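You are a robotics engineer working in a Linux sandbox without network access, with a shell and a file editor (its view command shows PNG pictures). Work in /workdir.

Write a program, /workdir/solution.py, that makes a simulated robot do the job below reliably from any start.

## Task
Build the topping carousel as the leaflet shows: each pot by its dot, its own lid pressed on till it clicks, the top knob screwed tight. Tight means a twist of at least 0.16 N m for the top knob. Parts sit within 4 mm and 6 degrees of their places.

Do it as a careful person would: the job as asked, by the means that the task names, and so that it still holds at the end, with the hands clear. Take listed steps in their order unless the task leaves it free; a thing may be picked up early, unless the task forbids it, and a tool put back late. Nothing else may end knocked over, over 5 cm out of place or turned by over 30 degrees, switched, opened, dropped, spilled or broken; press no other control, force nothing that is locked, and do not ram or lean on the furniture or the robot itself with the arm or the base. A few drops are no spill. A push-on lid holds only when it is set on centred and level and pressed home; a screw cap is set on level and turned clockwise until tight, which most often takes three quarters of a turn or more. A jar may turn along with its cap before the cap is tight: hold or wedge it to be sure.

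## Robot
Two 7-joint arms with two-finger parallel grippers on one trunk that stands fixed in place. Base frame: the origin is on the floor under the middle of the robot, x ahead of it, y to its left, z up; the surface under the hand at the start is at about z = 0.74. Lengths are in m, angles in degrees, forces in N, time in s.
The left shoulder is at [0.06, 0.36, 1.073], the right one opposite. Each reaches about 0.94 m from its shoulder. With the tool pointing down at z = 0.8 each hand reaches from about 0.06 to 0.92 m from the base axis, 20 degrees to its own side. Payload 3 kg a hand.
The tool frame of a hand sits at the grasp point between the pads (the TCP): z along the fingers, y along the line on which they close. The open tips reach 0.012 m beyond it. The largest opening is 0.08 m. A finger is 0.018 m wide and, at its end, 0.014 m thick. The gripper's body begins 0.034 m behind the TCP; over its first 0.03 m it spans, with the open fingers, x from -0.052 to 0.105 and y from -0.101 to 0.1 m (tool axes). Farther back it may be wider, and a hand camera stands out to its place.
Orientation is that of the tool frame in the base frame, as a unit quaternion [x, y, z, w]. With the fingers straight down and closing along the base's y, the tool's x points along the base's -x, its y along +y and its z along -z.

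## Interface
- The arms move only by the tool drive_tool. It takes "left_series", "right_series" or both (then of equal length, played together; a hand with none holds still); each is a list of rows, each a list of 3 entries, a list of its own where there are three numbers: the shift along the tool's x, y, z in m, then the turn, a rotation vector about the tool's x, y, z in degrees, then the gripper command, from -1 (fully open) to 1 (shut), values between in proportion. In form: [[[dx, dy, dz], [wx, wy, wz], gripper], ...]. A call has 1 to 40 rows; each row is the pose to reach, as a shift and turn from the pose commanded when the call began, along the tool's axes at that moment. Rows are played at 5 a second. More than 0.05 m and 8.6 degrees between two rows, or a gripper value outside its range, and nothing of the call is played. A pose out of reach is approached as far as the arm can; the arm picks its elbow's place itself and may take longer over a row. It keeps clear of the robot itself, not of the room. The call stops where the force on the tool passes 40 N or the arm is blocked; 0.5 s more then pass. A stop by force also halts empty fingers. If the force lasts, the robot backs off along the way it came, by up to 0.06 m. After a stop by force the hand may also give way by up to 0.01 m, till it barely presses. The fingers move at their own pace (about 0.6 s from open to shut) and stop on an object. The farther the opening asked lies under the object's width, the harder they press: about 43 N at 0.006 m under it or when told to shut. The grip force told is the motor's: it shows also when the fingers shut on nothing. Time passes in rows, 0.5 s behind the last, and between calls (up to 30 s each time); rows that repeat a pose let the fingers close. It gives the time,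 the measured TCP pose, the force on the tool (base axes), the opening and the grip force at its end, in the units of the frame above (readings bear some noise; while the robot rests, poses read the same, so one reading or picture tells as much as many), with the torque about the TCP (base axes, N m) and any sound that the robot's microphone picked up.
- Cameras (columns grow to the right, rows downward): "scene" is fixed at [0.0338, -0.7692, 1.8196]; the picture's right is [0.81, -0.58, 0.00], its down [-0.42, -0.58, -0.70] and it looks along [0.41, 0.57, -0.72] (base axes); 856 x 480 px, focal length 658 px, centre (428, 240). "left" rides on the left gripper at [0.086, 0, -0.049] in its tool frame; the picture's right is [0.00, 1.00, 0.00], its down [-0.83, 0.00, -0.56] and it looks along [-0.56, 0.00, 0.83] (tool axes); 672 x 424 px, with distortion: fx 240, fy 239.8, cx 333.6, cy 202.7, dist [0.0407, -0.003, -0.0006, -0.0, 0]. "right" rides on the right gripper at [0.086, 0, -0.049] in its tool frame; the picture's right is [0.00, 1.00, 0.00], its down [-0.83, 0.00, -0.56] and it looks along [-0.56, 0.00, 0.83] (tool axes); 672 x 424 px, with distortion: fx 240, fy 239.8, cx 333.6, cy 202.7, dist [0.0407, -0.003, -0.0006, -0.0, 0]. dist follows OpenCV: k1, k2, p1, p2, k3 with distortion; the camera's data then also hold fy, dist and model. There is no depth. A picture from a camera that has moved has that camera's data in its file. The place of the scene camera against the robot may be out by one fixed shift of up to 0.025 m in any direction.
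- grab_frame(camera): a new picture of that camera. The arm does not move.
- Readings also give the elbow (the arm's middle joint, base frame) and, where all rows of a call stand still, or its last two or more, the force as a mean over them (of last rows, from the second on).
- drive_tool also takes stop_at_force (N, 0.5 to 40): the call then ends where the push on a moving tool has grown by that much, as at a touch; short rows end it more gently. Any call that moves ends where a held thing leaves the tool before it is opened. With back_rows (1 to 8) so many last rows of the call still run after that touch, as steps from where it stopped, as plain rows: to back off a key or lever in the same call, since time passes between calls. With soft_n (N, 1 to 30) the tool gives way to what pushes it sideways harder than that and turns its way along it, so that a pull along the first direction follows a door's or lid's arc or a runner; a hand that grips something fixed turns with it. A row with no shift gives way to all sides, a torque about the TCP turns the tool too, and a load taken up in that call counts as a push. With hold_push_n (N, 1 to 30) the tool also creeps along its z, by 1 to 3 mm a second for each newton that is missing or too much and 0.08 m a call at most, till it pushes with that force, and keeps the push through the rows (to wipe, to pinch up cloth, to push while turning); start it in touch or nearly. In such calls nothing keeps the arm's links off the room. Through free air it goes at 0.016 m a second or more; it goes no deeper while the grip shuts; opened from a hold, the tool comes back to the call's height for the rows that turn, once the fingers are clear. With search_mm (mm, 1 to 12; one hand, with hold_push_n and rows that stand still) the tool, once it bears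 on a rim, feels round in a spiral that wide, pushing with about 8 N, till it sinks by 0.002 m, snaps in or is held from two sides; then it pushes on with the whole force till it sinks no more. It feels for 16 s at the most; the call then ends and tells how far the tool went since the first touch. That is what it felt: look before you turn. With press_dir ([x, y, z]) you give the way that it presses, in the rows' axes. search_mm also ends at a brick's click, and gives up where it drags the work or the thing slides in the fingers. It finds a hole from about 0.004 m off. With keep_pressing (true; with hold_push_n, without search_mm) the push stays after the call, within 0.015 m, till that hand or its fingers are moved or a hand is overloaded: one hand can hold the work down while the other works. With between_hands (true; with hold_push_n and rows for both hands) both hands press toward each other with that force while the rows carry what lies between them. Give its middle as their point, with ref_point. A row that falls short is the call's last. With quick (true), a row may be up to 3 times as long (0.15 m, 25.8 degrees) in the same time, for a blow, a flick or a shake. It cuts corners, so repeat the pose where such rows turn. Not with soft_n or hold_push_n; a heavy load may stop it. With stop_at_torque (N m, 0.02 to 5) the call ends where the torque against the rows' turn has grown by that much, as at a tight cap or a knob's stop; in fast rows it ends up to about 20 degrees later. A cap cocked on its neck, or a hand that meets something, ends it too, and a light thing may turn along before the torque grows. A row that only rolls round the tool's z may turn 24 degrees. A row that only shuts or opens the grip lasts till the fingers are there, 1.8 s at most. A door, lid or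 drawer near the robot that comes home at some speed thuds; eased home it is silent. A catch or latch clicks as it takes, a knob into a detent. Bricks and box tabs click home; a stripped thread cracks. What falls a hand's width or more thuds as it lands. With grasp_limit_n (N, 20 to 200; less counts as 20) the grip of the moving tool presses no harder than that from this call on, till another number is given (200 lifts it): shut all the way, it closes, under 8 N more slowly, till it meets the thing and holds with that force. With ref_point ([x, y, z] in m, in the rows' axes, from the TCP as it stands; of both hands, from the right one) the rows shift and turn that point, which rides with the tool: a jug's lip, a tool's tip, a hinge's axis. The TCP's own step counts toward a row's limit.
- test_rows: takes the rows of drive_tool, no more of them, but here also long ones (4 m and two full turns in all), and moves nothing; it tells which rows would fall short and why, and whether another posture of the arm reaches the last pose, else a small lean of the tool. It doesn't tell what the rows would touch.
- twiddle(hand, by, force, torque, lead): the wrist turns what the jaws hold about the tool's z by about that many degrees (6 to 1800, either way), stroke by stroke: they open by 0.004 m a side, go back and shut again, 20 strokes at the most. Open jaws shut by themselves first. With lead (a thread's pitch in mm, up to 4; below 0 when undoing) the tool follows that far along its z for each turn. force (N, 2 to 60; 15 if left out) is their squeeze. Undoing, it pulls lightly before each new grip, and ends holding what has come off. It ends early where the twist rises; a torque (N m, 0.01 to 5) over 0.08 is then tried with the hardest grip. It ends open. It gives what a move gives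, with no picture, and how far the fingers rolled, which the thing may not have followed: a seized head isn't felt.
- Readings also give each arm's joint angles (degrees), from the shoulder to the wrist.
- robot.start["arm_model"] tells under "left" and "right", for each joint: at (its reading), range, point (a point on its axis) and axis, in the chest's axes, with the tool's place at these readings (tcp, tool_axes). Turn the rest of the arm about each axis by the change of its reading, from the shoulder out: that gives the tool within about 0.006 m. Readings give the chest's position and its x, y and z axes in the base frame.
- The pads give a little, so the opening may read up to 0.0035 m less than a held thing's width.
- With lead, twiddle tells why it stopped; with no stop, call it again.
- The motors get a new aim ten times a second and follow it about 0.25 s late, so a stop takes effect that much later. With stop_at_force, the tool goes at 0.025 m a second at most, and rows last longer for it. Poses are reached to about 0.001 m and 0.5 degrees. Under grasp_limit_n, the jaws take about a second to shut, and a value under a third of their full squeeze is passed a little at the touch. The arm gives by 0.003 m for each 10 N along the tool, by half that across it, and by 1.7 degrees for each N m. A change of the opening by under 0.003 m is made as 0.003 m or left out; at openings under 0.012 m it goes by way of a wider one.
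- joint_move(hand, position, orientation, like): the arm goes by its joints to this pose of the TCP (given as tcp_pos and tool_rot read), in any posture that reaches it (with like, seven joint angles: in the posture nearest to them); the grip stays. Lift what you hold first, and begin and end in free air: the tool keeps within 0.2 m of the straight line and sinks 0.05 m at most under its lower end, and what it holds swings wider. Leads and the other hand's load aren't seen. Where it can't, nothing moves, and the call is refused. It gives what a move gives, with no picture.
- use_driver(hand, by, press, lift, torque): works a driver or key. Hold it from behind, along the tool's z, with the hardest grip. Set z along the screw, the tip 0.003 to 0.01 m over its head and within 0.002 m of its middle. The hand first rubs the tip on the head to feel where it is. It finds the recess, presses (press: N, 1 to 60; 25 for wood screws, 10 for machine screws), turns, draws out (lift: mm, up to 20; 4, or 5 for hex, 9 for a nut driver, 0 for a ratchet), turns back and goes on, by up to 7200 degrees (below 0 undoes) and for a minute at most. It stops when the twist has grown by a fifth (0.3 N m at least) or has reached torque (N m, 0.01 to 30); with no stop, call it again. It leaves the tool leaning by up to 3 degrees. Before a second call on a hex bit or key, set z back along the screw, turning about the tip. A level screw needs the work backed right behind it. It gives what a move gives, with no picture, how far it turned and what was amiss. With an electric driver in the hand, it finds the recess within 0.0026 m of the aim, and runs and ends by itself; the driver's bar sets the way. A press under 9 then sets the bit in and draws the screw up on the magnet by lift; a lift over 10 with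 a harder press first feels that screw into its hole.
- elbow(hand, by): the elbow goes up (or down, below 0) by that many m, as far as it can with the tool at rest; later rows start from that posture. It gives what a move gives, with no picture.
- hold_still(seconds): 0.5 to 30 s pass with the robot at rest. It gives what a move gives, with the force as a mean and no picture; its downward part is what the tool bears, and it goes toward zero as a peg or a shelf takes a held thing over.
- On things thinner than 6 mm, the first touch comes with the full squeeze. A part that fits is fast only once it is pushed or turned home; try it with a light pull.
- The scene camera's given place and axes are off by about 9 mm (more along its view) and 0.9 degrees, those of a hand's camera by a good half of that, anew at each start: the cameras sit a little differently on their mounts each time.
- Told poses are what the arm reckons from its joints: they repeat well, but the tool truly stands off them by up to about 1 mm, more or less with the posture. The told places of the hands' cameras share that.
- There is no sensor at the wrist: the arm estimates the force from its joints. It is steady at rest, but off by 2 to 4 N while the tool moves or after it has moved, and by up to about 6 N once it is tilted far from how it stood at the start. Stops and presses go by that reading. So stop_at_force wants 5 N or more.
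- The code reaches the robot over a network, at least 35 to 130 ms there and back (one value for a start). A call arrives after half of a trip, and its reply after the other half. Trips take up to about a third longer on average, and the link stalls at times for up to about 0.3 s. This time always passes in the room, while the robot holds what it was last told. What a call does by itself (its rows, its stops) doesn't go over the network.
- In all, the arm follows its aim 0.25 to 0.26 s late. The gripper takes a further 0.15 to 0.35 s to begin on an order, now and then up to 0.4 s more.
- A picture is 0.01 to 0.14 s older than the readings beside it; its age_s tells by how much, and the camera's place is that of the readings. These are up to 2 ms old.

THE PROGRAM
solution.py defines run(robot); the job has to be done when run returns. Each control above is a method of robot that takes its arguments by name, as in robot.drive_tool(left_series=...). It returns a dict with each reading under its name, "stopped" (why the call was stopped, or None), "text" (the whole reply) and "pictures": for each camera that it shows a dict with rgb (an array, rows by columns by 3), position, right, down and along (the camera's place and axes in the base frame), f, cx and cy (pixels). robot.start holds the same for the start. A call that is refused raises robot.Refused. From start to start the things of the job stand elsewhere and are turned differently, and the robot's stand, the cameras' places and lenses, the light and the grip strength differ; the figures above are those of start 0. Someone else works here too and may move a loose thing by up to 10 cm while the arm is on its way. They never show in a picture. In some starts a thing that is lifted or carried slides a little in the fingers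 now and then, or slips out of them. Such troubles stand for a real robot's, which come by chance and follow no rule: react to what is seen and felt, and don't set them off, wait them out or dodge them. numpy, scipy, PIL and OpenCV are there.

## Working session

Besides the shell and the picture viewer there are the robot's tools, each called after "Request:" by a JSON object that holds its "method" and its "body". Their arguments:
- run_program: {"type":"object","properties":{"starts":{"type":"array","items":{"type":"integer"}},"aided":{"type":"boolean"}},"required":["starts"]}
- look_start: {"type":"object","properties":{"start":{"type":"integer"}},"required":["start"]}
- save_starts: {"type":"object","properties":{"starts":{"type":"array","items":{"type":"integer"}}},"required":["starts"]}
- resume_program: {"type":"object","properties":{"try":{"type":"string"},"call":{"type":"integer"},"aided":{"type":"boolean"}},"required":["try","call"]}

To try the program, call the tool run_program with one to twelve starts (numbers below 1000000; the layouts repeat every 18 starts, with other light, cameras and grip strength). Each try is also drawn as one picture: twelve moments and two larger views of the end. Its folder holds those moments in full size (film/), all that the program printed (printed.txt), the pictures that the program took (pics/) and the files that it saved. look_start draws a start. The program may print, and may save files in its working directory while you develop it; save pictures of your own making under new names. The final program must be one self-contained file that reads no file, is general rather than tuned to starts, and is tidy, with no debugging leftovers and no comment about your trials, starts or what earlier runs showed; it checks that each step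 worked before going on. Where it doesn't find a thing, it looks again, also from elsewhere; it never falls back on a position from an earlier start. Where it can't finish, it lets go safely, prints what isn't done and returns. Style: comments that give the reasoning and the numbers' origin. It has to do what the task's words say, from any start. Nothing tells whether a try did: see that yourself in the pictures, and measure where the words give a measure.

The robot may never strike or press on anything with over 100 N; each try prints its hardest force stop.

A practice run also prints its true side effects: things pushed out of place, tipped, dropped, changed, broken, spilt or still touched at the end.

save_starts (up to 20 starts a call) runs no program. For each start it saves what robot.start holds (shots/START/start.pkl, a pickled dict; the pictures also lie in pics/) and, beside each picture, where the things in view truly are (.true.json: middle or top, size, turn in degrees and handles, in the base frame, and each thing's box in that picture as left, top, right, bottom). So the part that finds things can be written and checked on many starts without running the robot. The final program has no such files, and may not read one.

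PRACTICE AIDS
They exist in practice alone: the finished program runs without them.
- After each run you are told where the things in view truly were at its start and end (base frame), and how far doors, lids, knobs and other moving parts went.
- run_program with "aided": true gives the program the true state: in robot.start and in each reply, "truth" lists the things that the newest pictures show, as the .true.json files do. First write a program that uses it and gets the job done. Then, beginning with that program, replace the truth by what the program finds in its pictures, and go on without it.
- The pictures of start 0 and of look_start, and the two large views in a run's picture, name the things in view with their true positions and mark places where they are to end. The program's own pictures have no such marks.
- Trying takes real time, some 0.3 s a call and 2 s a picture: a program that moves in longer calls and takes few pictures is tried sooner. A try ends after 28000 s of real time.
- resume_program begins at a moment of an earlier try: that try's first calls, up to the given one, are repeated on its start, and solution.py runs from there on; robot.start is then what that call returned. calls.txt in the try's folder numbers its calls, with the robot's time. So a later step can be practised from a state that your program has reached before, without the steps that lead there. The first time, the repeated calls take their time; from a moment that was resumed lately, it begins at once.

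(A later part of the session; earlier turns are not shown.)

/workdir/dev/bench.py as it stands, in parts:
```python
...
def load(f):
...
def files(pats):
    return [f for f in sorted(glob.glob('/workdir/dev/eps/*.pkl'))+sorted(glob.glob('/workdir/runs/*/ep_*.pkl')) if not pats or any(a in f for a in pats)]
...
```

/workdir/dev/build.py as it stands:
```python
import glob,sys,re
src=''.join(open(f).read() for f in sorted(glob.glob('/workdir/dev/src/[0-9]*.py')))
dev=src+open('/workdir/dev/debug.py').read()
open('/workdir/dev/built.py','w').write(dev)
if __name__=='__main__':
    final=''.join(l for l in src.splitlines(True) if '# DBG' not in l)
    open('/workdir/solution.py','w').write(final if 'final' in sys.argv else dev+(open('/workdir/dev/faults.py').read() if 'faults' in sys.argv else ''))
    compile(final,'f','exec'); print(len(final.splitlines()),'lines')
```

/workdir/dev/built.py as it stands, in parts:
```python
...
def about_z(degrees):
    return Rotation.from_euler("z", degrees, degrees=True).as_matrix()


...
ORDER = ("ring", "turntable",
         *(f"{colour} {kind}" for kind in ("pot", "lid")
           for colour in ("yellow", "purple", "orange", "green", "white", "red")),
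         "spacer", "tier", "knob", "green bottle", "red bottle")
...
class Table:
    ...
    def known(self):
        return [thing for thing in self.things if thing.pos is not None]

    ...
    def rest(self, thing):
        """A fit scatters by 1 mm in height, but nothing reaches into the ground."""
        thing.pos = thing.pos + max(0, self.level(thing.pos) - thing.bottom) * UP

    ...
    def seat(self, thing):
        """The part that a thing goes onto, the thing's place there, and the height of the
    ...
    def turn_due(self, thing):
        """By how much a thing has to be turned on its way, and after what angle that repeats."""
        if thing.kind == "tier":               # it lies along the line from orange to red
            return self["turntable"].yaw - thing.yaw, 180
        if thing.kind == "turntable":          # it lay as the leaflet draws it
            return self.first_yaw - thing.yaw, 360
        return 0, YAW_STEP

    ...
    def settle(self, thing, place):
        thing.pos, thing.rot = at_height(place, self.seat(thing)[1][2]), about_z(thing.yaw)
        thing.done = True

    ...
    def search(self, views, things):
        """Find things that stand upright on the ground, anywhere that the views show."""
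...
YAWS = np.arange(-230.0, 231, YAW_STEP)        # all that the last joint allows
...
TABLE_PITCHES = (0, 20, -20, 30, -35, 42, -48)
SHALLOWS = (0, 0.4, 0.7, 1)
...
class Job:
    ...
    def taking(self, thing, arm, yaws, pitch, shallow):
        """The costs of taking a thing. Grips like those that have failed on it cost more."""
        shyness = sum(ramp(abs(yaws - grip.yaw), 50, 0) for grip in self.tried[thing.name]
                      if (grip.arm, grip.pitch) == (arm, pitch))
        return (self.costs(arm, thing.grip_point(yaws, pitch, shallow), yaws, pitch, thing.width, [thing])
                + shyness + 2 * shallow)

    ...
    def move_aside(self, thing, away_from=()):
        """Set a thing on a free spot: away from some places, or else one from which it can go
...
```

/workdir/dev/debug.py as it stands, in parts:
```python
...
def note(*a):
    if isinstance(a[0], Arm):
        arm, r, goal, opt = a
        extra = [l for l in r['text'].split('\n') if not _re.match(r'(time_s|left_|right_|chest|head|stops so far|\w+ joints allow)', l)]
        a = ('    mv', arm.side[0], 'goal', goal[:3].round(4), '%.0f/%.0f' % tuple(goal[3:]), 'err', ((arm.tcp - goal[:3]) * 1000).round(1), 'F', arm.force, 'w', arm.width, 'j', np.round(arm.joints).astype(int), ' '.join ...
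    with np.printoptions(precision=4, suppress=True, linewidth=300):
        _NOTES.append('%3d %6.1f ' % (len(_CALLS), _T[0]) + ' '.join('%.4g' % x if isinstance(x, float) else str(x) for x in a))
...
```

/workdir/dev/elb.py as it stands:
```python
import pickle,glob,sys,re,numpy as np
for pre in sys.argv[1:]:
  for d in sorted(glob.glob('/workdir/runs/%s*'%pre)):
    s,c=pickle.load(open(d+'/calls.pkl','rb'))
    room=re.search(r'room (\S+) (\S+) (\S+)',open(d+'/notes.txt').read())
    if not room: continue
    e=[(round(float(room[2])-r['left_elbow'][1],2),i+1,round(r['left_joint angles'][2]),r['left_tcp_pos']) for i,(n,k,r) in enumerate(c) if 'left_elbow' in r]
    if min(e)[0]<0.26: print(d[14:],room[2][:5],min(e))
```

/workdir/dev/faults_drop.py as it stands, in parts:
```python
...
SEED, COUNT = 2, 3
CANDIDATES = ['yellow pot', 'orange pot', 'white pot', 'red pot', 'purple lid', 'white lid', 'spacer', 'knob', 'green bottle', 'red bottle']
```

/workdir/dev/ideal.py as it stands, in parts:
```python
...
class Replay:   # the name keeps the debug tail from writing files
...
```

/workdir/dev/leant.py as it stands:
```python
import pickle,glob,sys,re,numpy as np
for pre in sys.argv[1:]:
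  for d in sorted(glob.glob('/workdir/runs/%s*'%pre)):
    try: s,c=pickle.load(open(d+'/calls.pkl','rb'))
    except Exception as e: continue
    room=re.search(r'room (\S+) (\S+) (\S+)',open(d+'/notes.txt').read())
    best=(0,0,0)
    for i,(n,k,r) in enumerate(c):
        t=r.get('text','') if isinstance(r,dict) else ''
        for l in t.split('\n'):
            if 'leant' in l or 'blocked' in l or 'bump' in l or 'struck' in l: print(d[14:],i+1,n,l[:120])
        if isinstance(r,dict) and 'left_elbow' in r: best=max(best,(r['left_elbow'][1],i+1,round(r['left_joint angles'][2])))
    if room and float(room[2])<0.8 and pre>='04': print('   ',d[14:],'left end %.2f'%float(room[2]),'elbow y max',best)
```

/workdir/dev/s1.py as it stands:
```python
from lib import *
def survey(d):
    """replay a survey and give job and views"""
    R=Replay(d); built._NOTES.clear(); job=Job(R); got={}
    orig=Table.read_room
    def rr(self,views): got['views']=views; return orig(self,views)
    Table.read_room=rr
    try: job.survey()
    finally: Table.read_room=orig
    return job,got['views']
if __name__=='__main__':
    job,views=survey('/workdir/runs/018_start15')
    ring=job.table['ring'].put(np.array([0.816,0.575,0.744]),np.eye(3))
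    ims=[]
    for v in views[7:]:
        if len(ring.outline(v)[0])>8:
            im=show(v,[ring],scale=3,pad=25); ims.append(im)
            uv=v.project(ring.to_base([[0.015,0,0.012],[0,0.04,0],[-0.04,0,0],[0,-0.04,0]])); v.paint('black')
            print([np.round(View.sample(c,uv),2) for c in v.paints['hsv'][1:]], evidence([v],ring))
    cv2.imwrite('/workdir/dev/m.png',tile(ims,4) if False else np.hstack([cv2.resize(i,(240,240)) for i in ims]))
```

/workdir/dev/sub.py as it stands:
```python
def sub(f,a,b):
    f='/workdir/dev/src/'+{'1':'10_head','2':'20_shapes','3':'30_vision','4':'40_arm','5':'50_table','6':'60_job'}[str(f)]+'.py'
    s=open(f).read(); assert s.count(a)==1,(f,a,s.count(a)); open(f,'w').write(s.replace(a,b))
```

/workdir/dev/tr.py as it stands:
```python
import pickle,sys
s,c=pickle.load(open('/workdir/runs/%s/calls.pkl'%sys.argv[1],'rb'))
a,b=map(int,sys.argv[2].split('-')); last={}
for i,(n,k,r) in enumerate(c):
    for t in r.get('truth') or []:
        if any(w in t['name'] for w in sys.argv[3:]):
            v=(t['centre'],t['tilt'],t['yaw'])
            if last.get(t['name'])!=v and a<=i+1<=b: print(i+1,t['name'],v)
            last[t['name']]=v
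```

Request:
{"method": "run_program", "body": {"starts": [112,130,102,103,111,120], "aided": true}}

```text
start 112: the program ran to its end; ended at 975 s after 345 calls; force stops 0; side effects: none; picture: runs/050_start112/film.png
truly, at the start (base frame, m): marble foot middle [0.632, -0.001, 0.829], turned -91.0 degrees; bearing ring middle [0.571, 0.584, 0.746], turned -179.0 degrees; turntable middle [0.594, 0.288, 0.764], turned -87.0 degrees; salsa pot middle [0.603, -0.244, 0.765], turned -90.0 degrees; sour cream pot middle [0.71, -0.168, 0.765], turned -86.0 degrees; guacamole pot middle [0.521, -0.162, 0.765], turned -90.0 degrees; cheese dip pot middle [0.685, -0.244, 0.765], turned -90.0 degrees; pickled onion pot middle [0.603, -0.162, 0.765], turned -90.0 degrees; sweet corn pot middle [0.438, -0.185, 0.761], turned -77.0 degrees; spacer column middle [0.707, 0.597, 0.77], turned -87.0 degrees; bottle tier middle [0.762, 0.279, 0.759], turned -87.0 degrees; red sauce bottle middle [0.926, -0.226, 0.785], turned 46.0 degrees; green sauce bottle middle [0.916, -0.147, 0.785], turned 89.0 degrees; red lid middle [0.539, -0.514, 0.747], turned -56.0 degrees; white lid middle [0.603, -0.326, 0.751], turned -90.0 degrees; green lid middle [0.659, -0.507, 0.747], turned 161.0 degrees
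truly, at the end (base frame, m): marble foot middle [0.632, -0.001, 0.829], turned -91.0 degrees; turntable middle [0.631, 0.0, 0.796], turned -88.0 degrees; salsa pot middle [0.634, -0.087, 0.802], turned -89.0 degrees; sour cream pot middle [0.708, -0.041, 0.802], turned -85.0 degrees; guacamole pot middle [0.705, 0.045, 0.802], turned -19.0 degrees; cheese dip pot middle [0.628, 0.086, 0.802], turned -90.0 degrees; sweet corn pot middle [0.558, -0.045, 0.802], turned -68.0 degrees; spacer column middle [0.632, -0.001, 0.846], turned -87.0 degrees; bottle tier middle [0.632, 0.0, 0.89], turned -89.0 degrees; red sauce bottle middle [0.629, 0.054, 0.925], turned 26.0 degrees; green sauce bottle middle [0.632, -0.055, 0.925], turned 159.0 degrees; red lid middle [0.634, -0.087, 0.82], turned -55.0 degrees; white lid middle [0.708, -0.041, 0.82], turned -86.0 degrees; green lid middle [0.705, 0.045, 0.82], turned -156.0 degrees; orange lid middle [0.628, 0.086, 0.82], turned -73.0 degrees; purple lid middle [0.555, 0.041, 0.82], turned -88.0 degrees
ring: something has been moved
The carousel is built.

start 130: the program ran to its end; ended at 988 s after 352 calls; force stops 0; side effects: none; picture: runs/050_start130/film.png
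truly, at the start (base frame, m): marble foot middle [0.632, -0.001, 0.829], turned -91.0 degrees; bearing ring middle [0.571, 0.583, 0.746], turned -179.0 degrees; turntable middle [0.594, 0.288, 0.764], turned -87.0 degrees; salsa pot middle [0.603, -0.244, 0.765], turned -90.0 degrees; sour cream pot middle [0.71, -0.168, 0.765], turned -86.0 degrees; guacamole pot middle [0.521, -0.162, 0.765], turned -90.0 degrees; cheese dip pot middle [0.685, -0.244, 0.765], turned -90.0 degrees; pickled onion pot middle [0.603, -0.162, 0.765], turned -90.0 degrees; sweet corn pot middle [0.438, -0.185, 0.761], turned -77.0 degrees; spacer column middle [0.707, 0.597, 0.77], turned -87.0 degrees; bottle tier middle [0.762, 0.279, 0.759], turned -87.0 degrees; red sauce bottle middle [0.926, -0.226, 0.785], turned 46.0 degrees; green sauce bottle middle [0.916, -0.147, 0.785], turned 89.0 degrees; red lid middle [0.539, -0.514, 0.747], turned -56.0 degrees; white lid middle [0.603, -0.326, 0.751], turned -90.0 degrees; green lid middle [0.658, -0.507, 0.747], turned 161.0 degrees
truly, at the end (base frame, m): marble foot middle [0.632, -0.001, 0.829], turned -91.0 degrees; turntable middle [0.632, -0.001, 0.796], turned -88.0 degrees; salsa pot middle [0.635, -0.087, 0.802], turned -92.0 degrees; sour cream pot middle [0.708, -0.041, 0.802], turned -87.0 degrees; guacamole pot middle [0.705, 0.045, 0.802], turned -21.0 degrees; cheese dip pot middle [0.629, 0.085, 0.802], turned -142.0 degrees; sweet corn pot middle [0.559, -0.046, 0.802], turned -67.0 degrees; spacer column middle [0.631, -0.001, 0.846], turned -87.0 degrees; bottle tier middle [0.632, -0.001, 0.89], turned -87.0 degrees; red sauce bottle middle [0.629, 0.054, 0.925], turned 26.0 degrees; green sauce bottle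 middle [0.633, -0.055, 0.925], turned 159.0 degrees; red lid middle [0.635, -0.087, 0.82], turned -56.0 degrees; white lid middle [0.708, -0.041, 0.82], turned -89.0 degrees; green lid middle [0.705, 0.045, 0.82], turned -158.0 degrees; orange lid middle [0.629, 0.085, 0.82], turned -167.0 degrees; purple lid middle [0.556, 0.041, 0.82], turned -89.0 degrees
orange pot: something has been moved
orange lid: it slipped out of the fingers
The carousel is built.

start 102: the program ran to its end; ended at 976 s after 340 calls; force stops 0; side effects: none; picture: runs/050_start102/film.png
truly, at the start (base frame, m): marble foot middle [0.587, 0.178, 0.829], turned 41.0 degrees; bearing ring middle [0.766, 0.598, 0.75], turned -90.0 degrees; turntable middle [0.606, 0.458, 0.764], turned -90.0 degrees; salsa pot middle [0.603, -0.094, 0.765], turned -90.0 degrees; sour cream pot middle [0.683, -0.003, 0.765], turned 94.0 degrees; guacamole pot middle [0.384, 0.034, 0.761], turned -133.0 degrees; cheese dip pot middle [0.685, -0.094, 0.765], turned -90.0 degrees; pickled onion pot middle [0.603, -0.012, 0.765], turned -90.0 degrees; sweet corn pot middle [0.521, -0.094, 0.765], turned -90.0 degrees; spacer column middle [0.564, 0.678, 0.77], turned -155.0 degrees; bottle tier middle [0.773, 0.44, 0.759], turned -90.0 degrees; red sauce bottle middle [0.75, 0.009, 0.789], turned -167.0 degrees; green sauce bottle middle [0.891, -0.058, 0.785], turned -25.0 degrees; red lid middle [0.437, -0.268, 0.747], turned 44.0 degrees; white lid middle [0.603, -0.176, 0.751], turned -90.0 degrees; green lid middle [0.778, -0.377, 0.747], turned 139.0 degrees
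truly, at the end (base frame, m): turntable middle [0.587, 0.178, 0.796], turned -92.0 degrees; salsa pot middle [0.583, 0.092, 0.802], turned -91.0 degrees; sour cream pot middle [0.66, 0.133, 0.802], turned -158.0 degrees; guacamole pot middle [0.664, 0.219, 0.802], turned -135.0 degrees; pickled onion pot middle [0.515, 0.225, 0.802], turned -91.0 degrees; sweet corn pot middle [0.51, 0.138, 0.802], turned -32.0 degrees; bottle tier middle [0.587, 0.178, 0.89], turned -92.0 degrees; red sauce bottle middle [0.59, 0.232, 0.925], turned -167.0 degrees; green sauce bottle middle [0.586, 0.124, 0.925], turned 25.0 degrees; red lid middle [0.583, 0.092, 0.82], turned -26.0 degrees; white lid middle [0.66, 0.133, 0.82], turned -89.0 degrees; green lid middle [0.664, 0.219, 0.82], turned -169.0 degrees; orange lid middle [0.59, 0.265, 0.82], turned -38.0 degrees; purple lid middle [0.515, 0.225, 0.82], turned -89.0 degrees; yellow lid middle [0.51, 0.138, 0.82], turned -101.0 degrees; top knob middle [0.587, 0.178, 0.921], turned -32.0 degrees
The carousel is built.

start 103: the program ran to its end; ended at 1168 s after 389 calls; force stops 0; side effects: none; picture: runs/050_start103/film.png
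truly, at the start (base frame, m): marble foot middle [0.657, 0.184, 0.829], turned -70.0 degrees; bearing ring middle [0.816, 0.598, 0.75], turned -90.0 degrees; turntable middle [0.656, 0.458, 0.764], turned -90.0 degrees; salsa pot middle [0.653, -0.094, 0.765], turned -90.0 degrees; sour cream pot middle [0.746, 0.003, 0.765], turned -117.0 degrees; guacamole pot middle [0.382, 0.069, 0.761], turned -45.0 degrees; cheese dip pot middle [0.735, -0.094, 0.765], turned -90.0 degrees; pickled onion pot middle [0.653, -0.012, 0.765], turned -90.0 degrees; sweet corn pot middle [0.571, -0.094, 0.765], turned -90.0 degrees; spacer column middle [0.414, 0.531, 0.77], turned -12.0 degrees; bottle tier middle [0.823, 0.44, 0.759], turned -90.0 degrees; red sauce bottle middle [0.572, -0.027, 0.789], turned -161.0 degrees; green sauce bottle middle [0.811, -0.07, 0.789], turned 123.0 degrees; red lid middle [0.437, -0.359, 0.747], turned 178.0 degrees; white lid middle [0.653, -0.176, 0.751], turned -90.0 degrees; green lid middle [0.809, -0.248, 0.751], turned -90.0 degrees
truly, at the end (base frame, m): turntable middle [0.732, 0.2, 0.796], turned -96.0 degrees; sour cream pot middle [0.802, 0.149, 0.802], turned -123.0 degrees; guacamole pot middle [0.811, 0.235, 0.802], turned -49.0 degrees; cheese dip pot middle [0.741, 0.285, 0.802], turned 144.0 degrees; pickled onion pot middle [0.662, 0.25, 0.802], turned -56.0 degrees; sweet corn pot middle [0.653, 0.165, 0.802], turned -46.0 degrees; bottle tier middle [0.732, 0.199, 0.89], turned -96.0 degrees; red sauce bottle middle [0.738, 0.254, 0.925], turned -161.0 degrees; green sauce bottle middle [0.726, 0.145, 0.925], turned 125.0 degrees; red lid middle [0.722, 0.114, 0.82], turned -121.0 degrees; white lid middle [0.802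, 0.149, 0.82], turned 0.0 degrees; green lid middle [0.811, 0.235, 0.82], turned -88.0 degrees; orange lid middle [0.741, 0.285, 0.82], turned -42.0 degrees; purple lid middle [0.662, 0.25, 0.82], turned -63.0 degrees; yellow lid middle [0.653, 0.165, 0.82], turned -117.0 degrees; top knob middle [0.732, 0.2, 0.921], turned -71.0 degrees
The carousel is built.

start 111: the program ran to its end; ended at 1103 s after 385 calls; force stops 0; side effects: none; picture: runs/050_start111/film.png
truly, at the start (base frame, m): marble foot middle [0.622, 0.141, 0.829], turned -159.0 degrees; bearing ring middle [0.546, 0.661, 0.746], turned -24.0 degrees; turntable middle [0.606, 0.408, 0.764], turned -90.0 degrees; salsa pot middle [0.603, -0.144, 0.765], turned -90.0 degrees; sour cream pot middle [0.685, -0.046, 0.765], turned -27.0 degrees; guacamole pot middle [0.405, -0.107, 0.761], turned 116.0 degrees; cheese dip pot middle [0.685, -0.144, 0.765], turned -90.0 degrees; pickled onion pot middle [0.595, -0.053, 0.765], turned -107.0 degrees; sweet corn pot middle [0.521, -0.144, 0.765], turned -90.0 degrees; spacer column middle [0.397, 0.276, 0.77], turned 85.0 degrees; bottle tier middle [0.773, 0.39, 0.759], turned -90.0 degrees; red sauce bottle middle [0.779, -0.328, 0.789], turned -128.0 degrees; green sauce bottle middle [0.89, 0.042, 0.785], turned -79.0 degrees; red lid middle [0.521, -0.308, 0.751], turned -90.0 degrees; white lid middle [0.603, -0.226, 0.751], turned -90.0 degrees; green lid middle [0.685, -0.308, 0.751], turned -90.0 degrees
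truly, at the end (base frame, m): marble foot middle [0.679, 0.109, 0.829], turned -159.0 degrees; turntable middle [0.679, 0.11, 0.796], turned -95.0 degrees; salsa pot middle [0.671, 0.024, 0.802], turned -93.0 degrees; sour cream pot middle [0.751, 0.06, 0.802], turned -20.0 degrees; cheese dip pot middle [0.686, 0.196, 0.802], turned -135.0 degrees; pickled onion pot middle [0.609, 0.16, 0.802], turned -21.0 degrees; sweet corn pot middle [0.602, 0.074, 0.802], turned -35.0 degrees; spacer column middle [0.68, 0.11, 0.846], turned 75.0 degrees; bottle tier middle [0.679, 0.11, 0.89], turned -95.0 degrees; red sauce bottle middle [0.683, 0.164, 0.925], turned -127.0 degrees; green sauce bottle middle [0.674, 0.056, 0.925], turned -139.0 degrees; red lid middle [0.671, 0.024, 0.82], turned -51.0 degrees; white lid middle [0.751, 0.06, 0.82], turned 1.0 degrees; green lid middle [0.757, 0.146, 0.82], turned -89.0 degrees; orange lid middle [0.686, 0.196, 0.82], turned -52.0 degrees; purple lid middle [0.609, 0.16, 0.82], turned -91.0 degrees
green bottle: no hand could get at it
The carousel is built.

start 120: the program ran to its end; ended at 971 s after 346 calls; force stops 0; side effects: none; picture: runs/050_start120/film.png
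truly, at the start (base frame, m): marble foot middle [0.587, 0.178, 0.829], turned 41.0 degrees; bearing ring middle [0.766, 0.598, 0.75], turned -90.0 degrees; turntable middle [0.606, 0.458, 0.764], turned -90.0 degrees; salsa pot middle [0.603, -0.094, 0.765], turned -90.0 degrees; sour cream pot middle [0.683, -0.003, 0.765], turned 94.0 degrees; guacamole pot middle [0.384, 0.034, 0.761], turned -133.0 degrees; cheese dip pot middle [0.685, -0.094, 0.765], turned -90.0 degrees; pickled onion pot middle [0.603, -0.012, 0.765], turned -90.0 degrees; sweet corn pot middle [0.521, -0.094, 0.765], turned -90.0 degrees; spacer column middle [0.563, 0.679, 0.77], turned -155.0 degrees; bottle tier middle [0.773, 0.44, 0.759], turned -90.0 degrees; red sauce bottle middle [0.75, 0.009, 0.789], turned -167.0 degrees; green sauce bottle middle [0.891, -0.057, 0.785], turned -25.0 degrees; red lid middle [0.437, -0.268, 0.747], turned 44.0 degrees; white lid middle [0.603, -0.176, 0.751], turned -90.0 degrees; green lid middle [0.778, -0.376, 0.747], turned 139.0 degrees
truly, at the end (base frame, m): turntable middle [0.587, 0.178, 0.796], turned -93.0 degrees; sour cream pot middle [0.66, 0.132, 0.802], turned -159.0 degrees; guacamole pot middle [0.665, 0.218, 0.802], turned -136.0 degrees; pickled onion pot middle [0.515, 0.226, 0.802], turned -94.0 degrees; sweet corn pot middle [0.51, 0.14, 0.802], turned -35.0 degrees; bottle tier middle [0.587, 0.178, 0.89], turned -93.0 degrees; red sauce bottle middle [0.59, 0.232, 0.925], turned -167.0 degrees; green sauce bottle middle [0.584, 0.124, 0.925], turned 25.0 degrees; red lid middle [0.582, 0.092, 0.82], turned 74.0 degrees; white lid middle [0.66, 0.132, 0.82], turned -89.0 degrees; green lid middle [0.665, 0.218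, 0.82], turned 180.0 degrees; orange lid middle [0.592, 0.265, 0.82], turned -48.0 degrees; purple lid middle [0.515, 0.226, 0.82], turned -89.0 degrees; yellow lid middle [0.51, 0.14, 0.82], turned -113.0 degrees; top knob middle [0.587, 0.178, 0.921], turned -17.0 degrees
The carousel is built.
```

```bash
cd /workdir/dev; python3 elb.py 050; python3 leant.py 050; grep -h "no joint way" ../runs/050*/notes.txt | cut -c1-120; grep -h "straighten" ../runs/050*/notes.txt | awk '$NF!="0"' | cut -c1-120; grep -c straighten ../runs/050*/notes.txt | cut -d: -f2 | tr '\n' ' '; for r in 050_start103 050_start111; do echo $r; python3 tr.py $r 0-400 "marble" | awk '{k=substr($4,3,4) substr($5,1,4)} k!=p{print} {p=k}' | head -6; done; grep -n "=====\|TROUBLE\| grip \|stand up" ../runs/050_start111/notes.txt | tail -32 | cut -c1-130
```

```text
050_start111 0.774 (0.24, 315, 19, [0.6964, 0.6531, 0.7895])
050_start112 0.682 (0.23, 39, -1, [0.5712, 0.5837, 0.774])
050_start130 0.682 (0.22, 214, 64, [0.6299, 0.0854, 0.8768])
    050_start111 left end 0.77 elbow y max (0.5341, 317, 18)
    050_start112 left end 0.68 elbow y max (0.449, 41, -1)
    050_start130 left end 0.68 elbow y max (0.4591, 214, 64)
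11 10 12 8 11 10 050_start103
1 marble foot ([0.657, 0.184, 0.829], 0, -70.0)
16 marble foot ([0.732, 0.2, 0.829], 0, -73.0)
050_start111
1 marble foot ([0.622, 0.141, 0.829], 0, -159.0)
16 marble foot ([0.679, 0.11, 0.829], 0, -159.0)
323 marble foot ([0.679, 0.109, 0.829], 0, -159.0)
551:207  492.7 grip green lid (1.29, 'right', 120.0, 0.0, 0.0, 120.0)
568:220  524.6 ===== green lid advance
569:220  524.6 grip green lid (0.79, 'left', -160.0, 0.0, 0.0, -160.0)
596:237  566.5 ===== white lid advance
597:237  566.5 grip white lid (2.54, 'left', -180.0, -15.0, 0.0, -90.0)
621:251  598.1 ===== red lid advance
622:251  598.1 grip red lid None
623:251  598.1 grip red lid (1.0, 'right', 130.0, 20.0, 0.0, 130.0)
624:251  598.1 grip red lid (2.19, 'left', -160.0, -15.0, 0.0, -160.0)
625:251  598.1 grip red lid (1.15, 'right', 130.0, 20.0, 0.0, 170.0)
644:265  631.0 ===== red lid advance
645:265  631.0 grip red lid (2.45, 'right', 80.0, 0.0, 0.0, 80.0)
669:279  661.8 ===== spacer advance
670:279  661.8 grip spacer (0.03, 'right', 210.0, -40.0, 0.0, 200.0)
693:294  705.2 ===== tier advance
694:294  705.2 grip tier (0.31, 'left', -20.0, 0.0, 0.0, -25.1)
722:312  745.5 ===== knob advance
723:312  745.5 grip knob (4.41, 'left', -130.0, 0.0, 0.0, -130.0)
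757:334  965.8 ===== green bottle advance
758:334  965.8 grip green bottle None
759:334  965.8 grip green bottle None
760:334  965.8 TROUBLE green bottle no hand could get at it
763:336  971.0 ===== green bottle find
791:342  986.4 ===== green bottle advance
792:342  986.4 grip green bottle None
793:342  986.4 grip green bottle (15.27, 'left', -40.0, 30.0, 1.0, -40.0)
794:342  986.4 grip green bottle (0.28, 'left', 30.0, 0.0, 0.0, 50.0)
795:342  986.4 grip green bottle (9.89, 'left', -40.0, 30.0, 1.0, -120.0)
809:353 1027.3 ===== green bottle advance
810:353 1027.3 grip green bottle (0.27, 'left', 30.0, 0.0, 0.0, 50.0)
837:368 1059.2 ===== red bottle advance
838:368 1059.2 grip red bottle (1.66, 'right', -10.0, 20.0, 0.0, -10.0)
```

```bash
cd /workdir/dev; cat g4.py | head -40; ls ../runs/050_start111/*.pkl; sed -n '760,763p;786,790p' ../runs/050_start111/notes.txt | cut -c1-150; grep -h "leaflet\| room \|found green bottle" ../runs/050_start111/notes.txt; python3 - <<'EOF'
import glob,re,numpy as np
out=[]
for f in sorted(glob.glob('/workdir/runs/0[345]*/notes.txt')):
    if f<'/workdir/runs/036' or '/042_' in f: continue
    for l in open(f):
        g=re.search(r"grip (.*?) \((\S+), '(\w+)', (\S+), (\S+), (\S+), (\S+)\)",l)
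        if g and float(g[2])>6.5: out.append(f[14:-10]+' '+g[0])
        if 'no hand could' in l: out.append(f[14:-10]+' '+l.strip())
print('\n'.join(out))
EOF
```

```text
from bench import *
import bench
for pat in sys.argv[1:]:
    f=files([pat])[0]; st,tb,views,tr=load(f); th=tb[st['name']]; th.pos,th.rot=st['old']
    R=Replay(os.path.dirname(f)); job=Job(R); job.table=tb
    yaws=np.arange(-230.,231,10)
    print(pat,th.pos,th.rot[:,2],tb['foot'].pos)
    for arm in job.arms:
        for pitch in (42,30,22,10,-5,-20,-32,-45):
            for sh in (0,1):
                c=job.taking(th,arm,yaws,pitch,sh); ok=np.isfinite(c)
                if ok.any(): print('  ',arm.side,pitch,sh,dict(zip(yaws[ok].astype(int).tolist(),c[ok].round(0).astype(int).tolist())))
../runs/050_start111/calls.pkl
../runs/050_start111/ep_342.pkl
../runs/050_start111/table.pkl
334  965.8 TROUBLE green bottle no hand could get at it
335  970.0     mv l goal [0.6787 0.1076 0.9978] -119/-0 err [-0.2 -0.2 -0.2] F [-0.6 -0.6  1.4] w 0.0642 j [  1  27  25  95 -13  61 -89]  
336  971.0     mv l goal [0.6787 0.1076 0.9978] -119/-0 err [-0.2 -0.2 -0.2] F [-0.7 -0.5  1.4] w 0.0642 j [  1  27  25  95 -13  61 -89]  
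336  971.0 ===== green bottle find
342  986.4   trial green bottle [0.8925 0.0403 0.7841] tilt 77 e 0.18 c 0.44 m 0.003 False
342  986.4   trial green bottle [0.8901 0.0405 0.7694] tilt 0 e 0.41 c 0.82 m 0.099 False
342  986.4   trial green bottle [0.89   0.041  0.7956] tilt 0 e 0.41 c 0.81 m 0.085 False
342  986.4 fallen green bottle [0.89   0.0409 0.7391] [0. 0. 1.] tilt 0 m 0.211
342  986.4 SEATED green bottle [ 216.9  -12.6 -138.9] tilt 0.0 turn 0.6
 51  110.7 leaflet 0.84 [0.188 0.652]
 51  110.7 room -0.51 0.774 1.0004
 51  110.7 found green bottle [0.8898 0.0417 0.7386] -2.239e-16 0.3868
342  986.4 found green bottle [0.89   0.0409 0.7391] 1.693e-16 0.3649
038_start52 341  806.2 TROUBLE knob no hand could get at it
038_start52 352  832.1 TROUBLE knob no hand could get at it
038_start52 361  859.1 TROUBLE knob no hand could get at it
038_start52 370  884.7 TROUBLE knob no hand could get at it
038_start52 379  910.4 TROUBLE knob no hand could get at it
038_start52 388  936.2 TROUBLE knob no hand could get at it
038_start52 397  961.8 TROUBLE knob no hand could get at it
038_start52 406  987.9 TROUBLE knob no hand could get at it
038_start52 415 1014.5 TROUBLE knob no hand could get at it
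038_start55 grip spacer (7.98, 'left', 10.0, 42.0, 1.0, 10.0)
038_start55 grip spacer (6.59, 'left', 10.0, 42.0, 0.6, -80.0)
040_start57 372 1088.0 TROUBLE green bottle no hand could get at it
040_start61 grip knob (15.71, 'left', 190.0, -48.0, 1.0, 190.0)
040_start61 grip knob (11.16, 'left', 190.0, -48.0, 1.0, 110.0)
044_start73 grip spacer (7.23, 'left', 10.0, 42.0, 0.7, 10.0)
044_start79 grip knob (15.48, 'left', 190.0, -48.0, 1.0, 190.0)
044_start79 grip knob (11.04, 'left', 190.0, -48.0, 1.0, 110.0)
047_start91 grip spacer (7.17, 'left', 10.0, 42.0, 0.7, 10.0)
049_start97 grip knob (10.93, 'left', -150.0, -35.0, 1.0, -150.0)
049_start97 grip knob (7.98, 'left', -150.0, -35.0, 0.7, -30.0)
050_start111 334  965.8 TROUBLE green bottle no hand could get at it
050_start111 grip green bottle (15.27, 'left', -40.0, 30.0, 1.0, -40.0)
050_start111 grip green bottle (9.89, 'left', -40.0, 30.0, 1.0, -120.0)
```

```bash
cd /workdir/dev; cat > g6.py <<'EOF'
from bench import *
import bench,copy,time
f=files([sys.argv[1]])[0]; st,tb,views,tr=load(f); th=tb[st['name']]; th.pos,th.rot=st['old']
R=Replay(os.path.dirname(f)); job=Job(R)
print(th.pos,tb['foot'].pos)
for dx,dy in ((0,0),(0.03,0),(0.03,-0.03),(0.03,0.03),(0.05,0.04),(0,0.06)):
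  row=[]
  for upto in ('ring','yellow pot','spacer','tier','knob','green bottle'):
    t=copy.copy(tb); t.things=[copy.copy(x) for x in tb.things]; job.table=t
    for n in ORDER[ORDER.index(upto):-2]: t[n].pos=None
    b=t[th.name]; b.pos=b.pos+[dx,dy,0]
    best=min((float(job.taking(b,arm,YAWS,p,s).min()),arm.side[0],p,s) for arm in job.arms for p in (0,20,30,42) for s in (0,0.7,1))
    row.append('%s %.1f %s%d/%.1f'%(upto,*best))
  print(dx,dy,' | '.join(row))
EOF
OMP_NUM_THREADS=1 python3 g6.py 050_start111/ep_342 2>&1 | tail -8; grep -h "green bottle" ../runs/040_start57/notes.txt | grep "grip\|fallen\|found\|TROUBLE" | cut -c1-120 | tail -12
```

```text
[0.89   0.0409 0.7391] [0.6785 0.1088 0.74  ]
0 0 ring 3.2 l30/1.0 | yellow pot 3.2 l30/1.0 | spacer 4.8 l42/0.7 | tier 4.8 l42/0.7 | knob 5.2 l30/1.0 | green bottle inf l0/0.0
0.03 0 ring inf l0/0.0 | yellow pot inf l0/0.0 | spacer inf l0/0.0 | tier inf l0/0.0 | knob inf l0/0.0 | green bottle inf l0/0.0
0.03 -0.03 ring inf l0/0.0 | yellow pot inf l0/0.0 | spacer inf l0/0.0 | tier inf l0/0.0 | knob inf l0/0.0 | green bottle inf l0/0.0
0.03 0.03 ring inf l0/0.0 | yellow pot inf l0/0.0 | spacer inf l0/0.0 | tier inf l0/0.0 | knob inf l0/0.0 | green bottle inf l0/0.0
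0.05 0.04 ring inf l0/0.0 | yellow pot inf l0/0.0 | spacer inf l0/0.0 | tier inf l0/0.0 | knob inf l0/0.0 | green bottle inf l0/0.0
0 0.06 ring 6.5 l30/0.7 | yellow pot 6.5 l30/0.7 | spacer inf l0/0.0 | tier inf l0/0.0 | knob inf l0/0.0 | green bottle inf l0/0.0
 36   69.6 found green bottle [0.8889 0.0443 0.7398] 1.214e-16 0.4033
322  930.7 grip green bottle (5.19, 'left', -20.0, 30.0, 0.0, 10.0)
344  980.3 fallen green bottle [0.6195 0.0843 0.8789] [ 0. -0.  1.] tilt 0 m 0.109
363 1053.0 fallen green bottle [0.6189 0.0861 0.8783] [-0. -0.  1.] tilt 0 m 0.160
372 1088.0 fallen green bottle [0.6195 0.0837 0.9394] [-0.0034  0.0593 -0.9982] tilt 177 m 0.138
372 1088.0 TROUBLE green bottle no hand could get at it
383 1128.5 fallen green bottle [0.6194 0.0842 0.8791] [ 0. -0.  1.] tilt 0 m 0.113
```

```bash
cd /workdir/dev; cp -r src src_v10; cat > e3.py <<'EOF'
import sys; sys.path.insert(0,'/workdir/dev')
from sub import sub
sub(5,'''        thing.done = True

    # ------------------------------------------------------------------------ room to move
''','''        thing.done = True

    def when_due(self, thing):
        """The table as it will be once all parts before this one are in their places."""
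        table = copy.copy(self)
        table.things = [copy.copy(other) for other in self.things]
        for other in (table[name] for name in ORDER[:ORDER.index(thing.name)]):
            if not other.done:
                other.rot = about_z(other.yaw + table.turn_due(other)[0])
                table.settle(other, table.seat(other)[1])
        return table

    # ------------------------------------------------------------------------ room to move
''')
sub(6,'''    def advance(self, thing):
        """Take a part one step nearer to its seat: upright, then within one hand's reach, then home."""
        for other in self.table.known():
            self.table.rest(other)
''','''    def within_reach(self, thing):
        """Whether some hand can take a thing at no more cost than a bare squeeze past a neighbour."""
        return any(self.taking(thing, arm, YAWS, pitch, shallow).min() < 7
                   for shallow, pitch, arm in itertools.product(SHALLOWS, TABLE_PITCHES, self.arms))

    def fetch_early(self):
        """Move a part that the growing carousel would cut off from both hands, if there is one."""
        for thing in self.table.known():
            if not thing.done and thing.plumb and len(self.tried[thing.name]) < 2:
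                later = copy.copy(self)
                later.table = self.table.when_due(thing)
                if not later.within_reach(thing) and self.within_reach(thing):
                    note("fetch early", thing.name)  # DBG
                    return self.move_aside(thing, [thing.pos, self.table["foot"].pos])
        return False

    def advance(self, thing):
        """Take a part one step nearer to its seat: upright, then within one hand's reach, then home."""
        for other in self.table.known():
            self.table.rest(other)
        if thing.kind in ("turntable", "spacer") and self.fetch_early():
            return
''')
EOF
python3 e3.py; python3 build.py; grep -n "table.pkl" -B3 -A3 debug.py | head -30; sed -n 1,40p s4.py
```

```text
2133 lines
35-def _survey_dump(self):
36-    _survey(self)
37-    if type(getattr(self.arms[0].robot, 'robot', self.arms[0].robot)).__name__ != 'Replay':
38:        _pickle.dump(([(t.pos, t.rot) for t in self.table.things], {k: (v.heights if isinstance(v, Relief) else v) for k, v in self.table.__dict__.items() if k != 'things'}), open('table.pkl', 'wb'))
39-Job.survey = _survey_dump
40-_view_init = View.__init__
41-def _view_numbered(s, picture, camera, width):
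"""Replay the surveys and compare with the truth."""
from s1 import *
for r in sys.argv[1:]:
    d='/workdir/runs/'+r
    try: job,views=survey(d)
    except Exception as e: print(r,'FAILED',repr(e)); continue
    n=int(r.split('start')[1]); tr={}
    for c in [Replay(d).start]+[c[2] for c in Replay(d).calls[:38]]:
        tr.update({ {'top knob':'knob'}.get(k,k):v for k,v in truth(c.get('truth') or []).items()})
    err={t.name:np.linalg.norm(t.pos-tr[t.name])*1000 for t in job.table.known() if t.name in tr}
    lev=[t.name for t in job.table.known() if t.name in tr and abs(job.table.level(t.pos)-tr[t.name][2])>0.002]
    sc=sorted((float(l.split()[-1]),' '.join(l.split()[3:5])) for l in built._NOTES if ' found ' in l)[:2]
    print(r,'missing',[t.name for t in job.table.things if t.pos is None],'n',len(err),'worst',err and max((round(float(v),1),k) for k,v in err.items()),'level',lev,sc)
    print('     ',*[l[11:].replace('array','') for l in built._NOTES if ' trays ' in l or ' leaflet ' in l],flush=True)
```

```bash
cd /workdir; ls dev/src runs | tail -30; wc -l dev/src/*; grep -n "fetch_early\|within_reach\|when_due" dev/src/*
```

```text
045_start81
045_start82
045_start83
045_start84
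045_start85
046_start84
046_start86
046_start87
046_start88
046_start89
046_start90
047_start91
047_start92
047_start93
047_start94
047_start95
047_start96
048_start94
049_start100
049_start101
049_start94
049_start97
049_start98
049_start99
050_start102
050_start103
050_start111
050_start112
050_start120
050_start130
    73 dev/src/10_head.py
   219 dev/src/20_shapes.py
   453 dev/src/30_vision.py
   262 dev/src/40_arm.py
   404 dev/src/50_table.py
   753 dev/src/60_job.py
  2164 total
dev/src/50_table.py:95:    def when_due(self, thing):
dev/src/60_job.py:436:    def within_reach(self, thing):
dev/src/60_job.py:441:    def fetch_early(self):
dev/src/60_job.py:446:                later.table = self.table.when_due(thing)
dev/src/60_job.py:447:                if not later.within_reach(thing) and self.within_reach(thing):
dev/src/60_job.py:456:        if thing.kind in ("turntable", "spacer") and self.fetch_early():
```

```bash
cd /workdir; diff -r dev/src_v10 dev/src
```

```text
diff -r dev/src_v10/50_table.py dev/src/50_table.py
94a95,104
>     def when_due(self, thing):
>         """The table as it will be once all parts before this one are in their places."""
>         table = copy.copy(self)
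>         table.things = [copy.copy(other) for other in self.things]
>         for other in (table[name] for name in ORDER[:ORDER.index(thing.name)]):
>             if not other.done:
>                 other.rot = about_z(other.yaw + table.turn_due(other)[0])
>                 table.settle(other, table.seat(other)[1])
>         return table
> 
diff -r dev/src_v10/60_job.py dev/src/60_job.py
435a436,451
>     def within_reach(self, thing):
>         """Whether some hand can take a thing at no more cost than a bare squeeze past a neighbour."""
>         return any(self.taking(thing, arm, YAWS, pitch, shallow).min() < 7
>                    for shallow, pitch, arm in itertools.product(SHALLOWS, TABLE_PITCHES, self.arms))
> 
>     def fetch_early(self):
>         """Move a part that the growing carousel would cut off from both hands, if there is one."""
>         for thing in self.table.known():
>             if not thing.done and thing.plumb and len(self.tried[thing.name]) < 2:
>                 later = copy.copy(self)
>                 later.table = self.table.when_due(thing)
>                 if not later.within_reach(thing) and self.within_reach(thing):
>                     note("fetch early", thing.name)  # DBG
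>                     return self.move_aside(thing, [thing.pos, self.table["foot"].pos])
>         return False
> 
439a456,457
>         if thing.kind in ("turntable", "spacer") and self.fetch_early():
>             return
```

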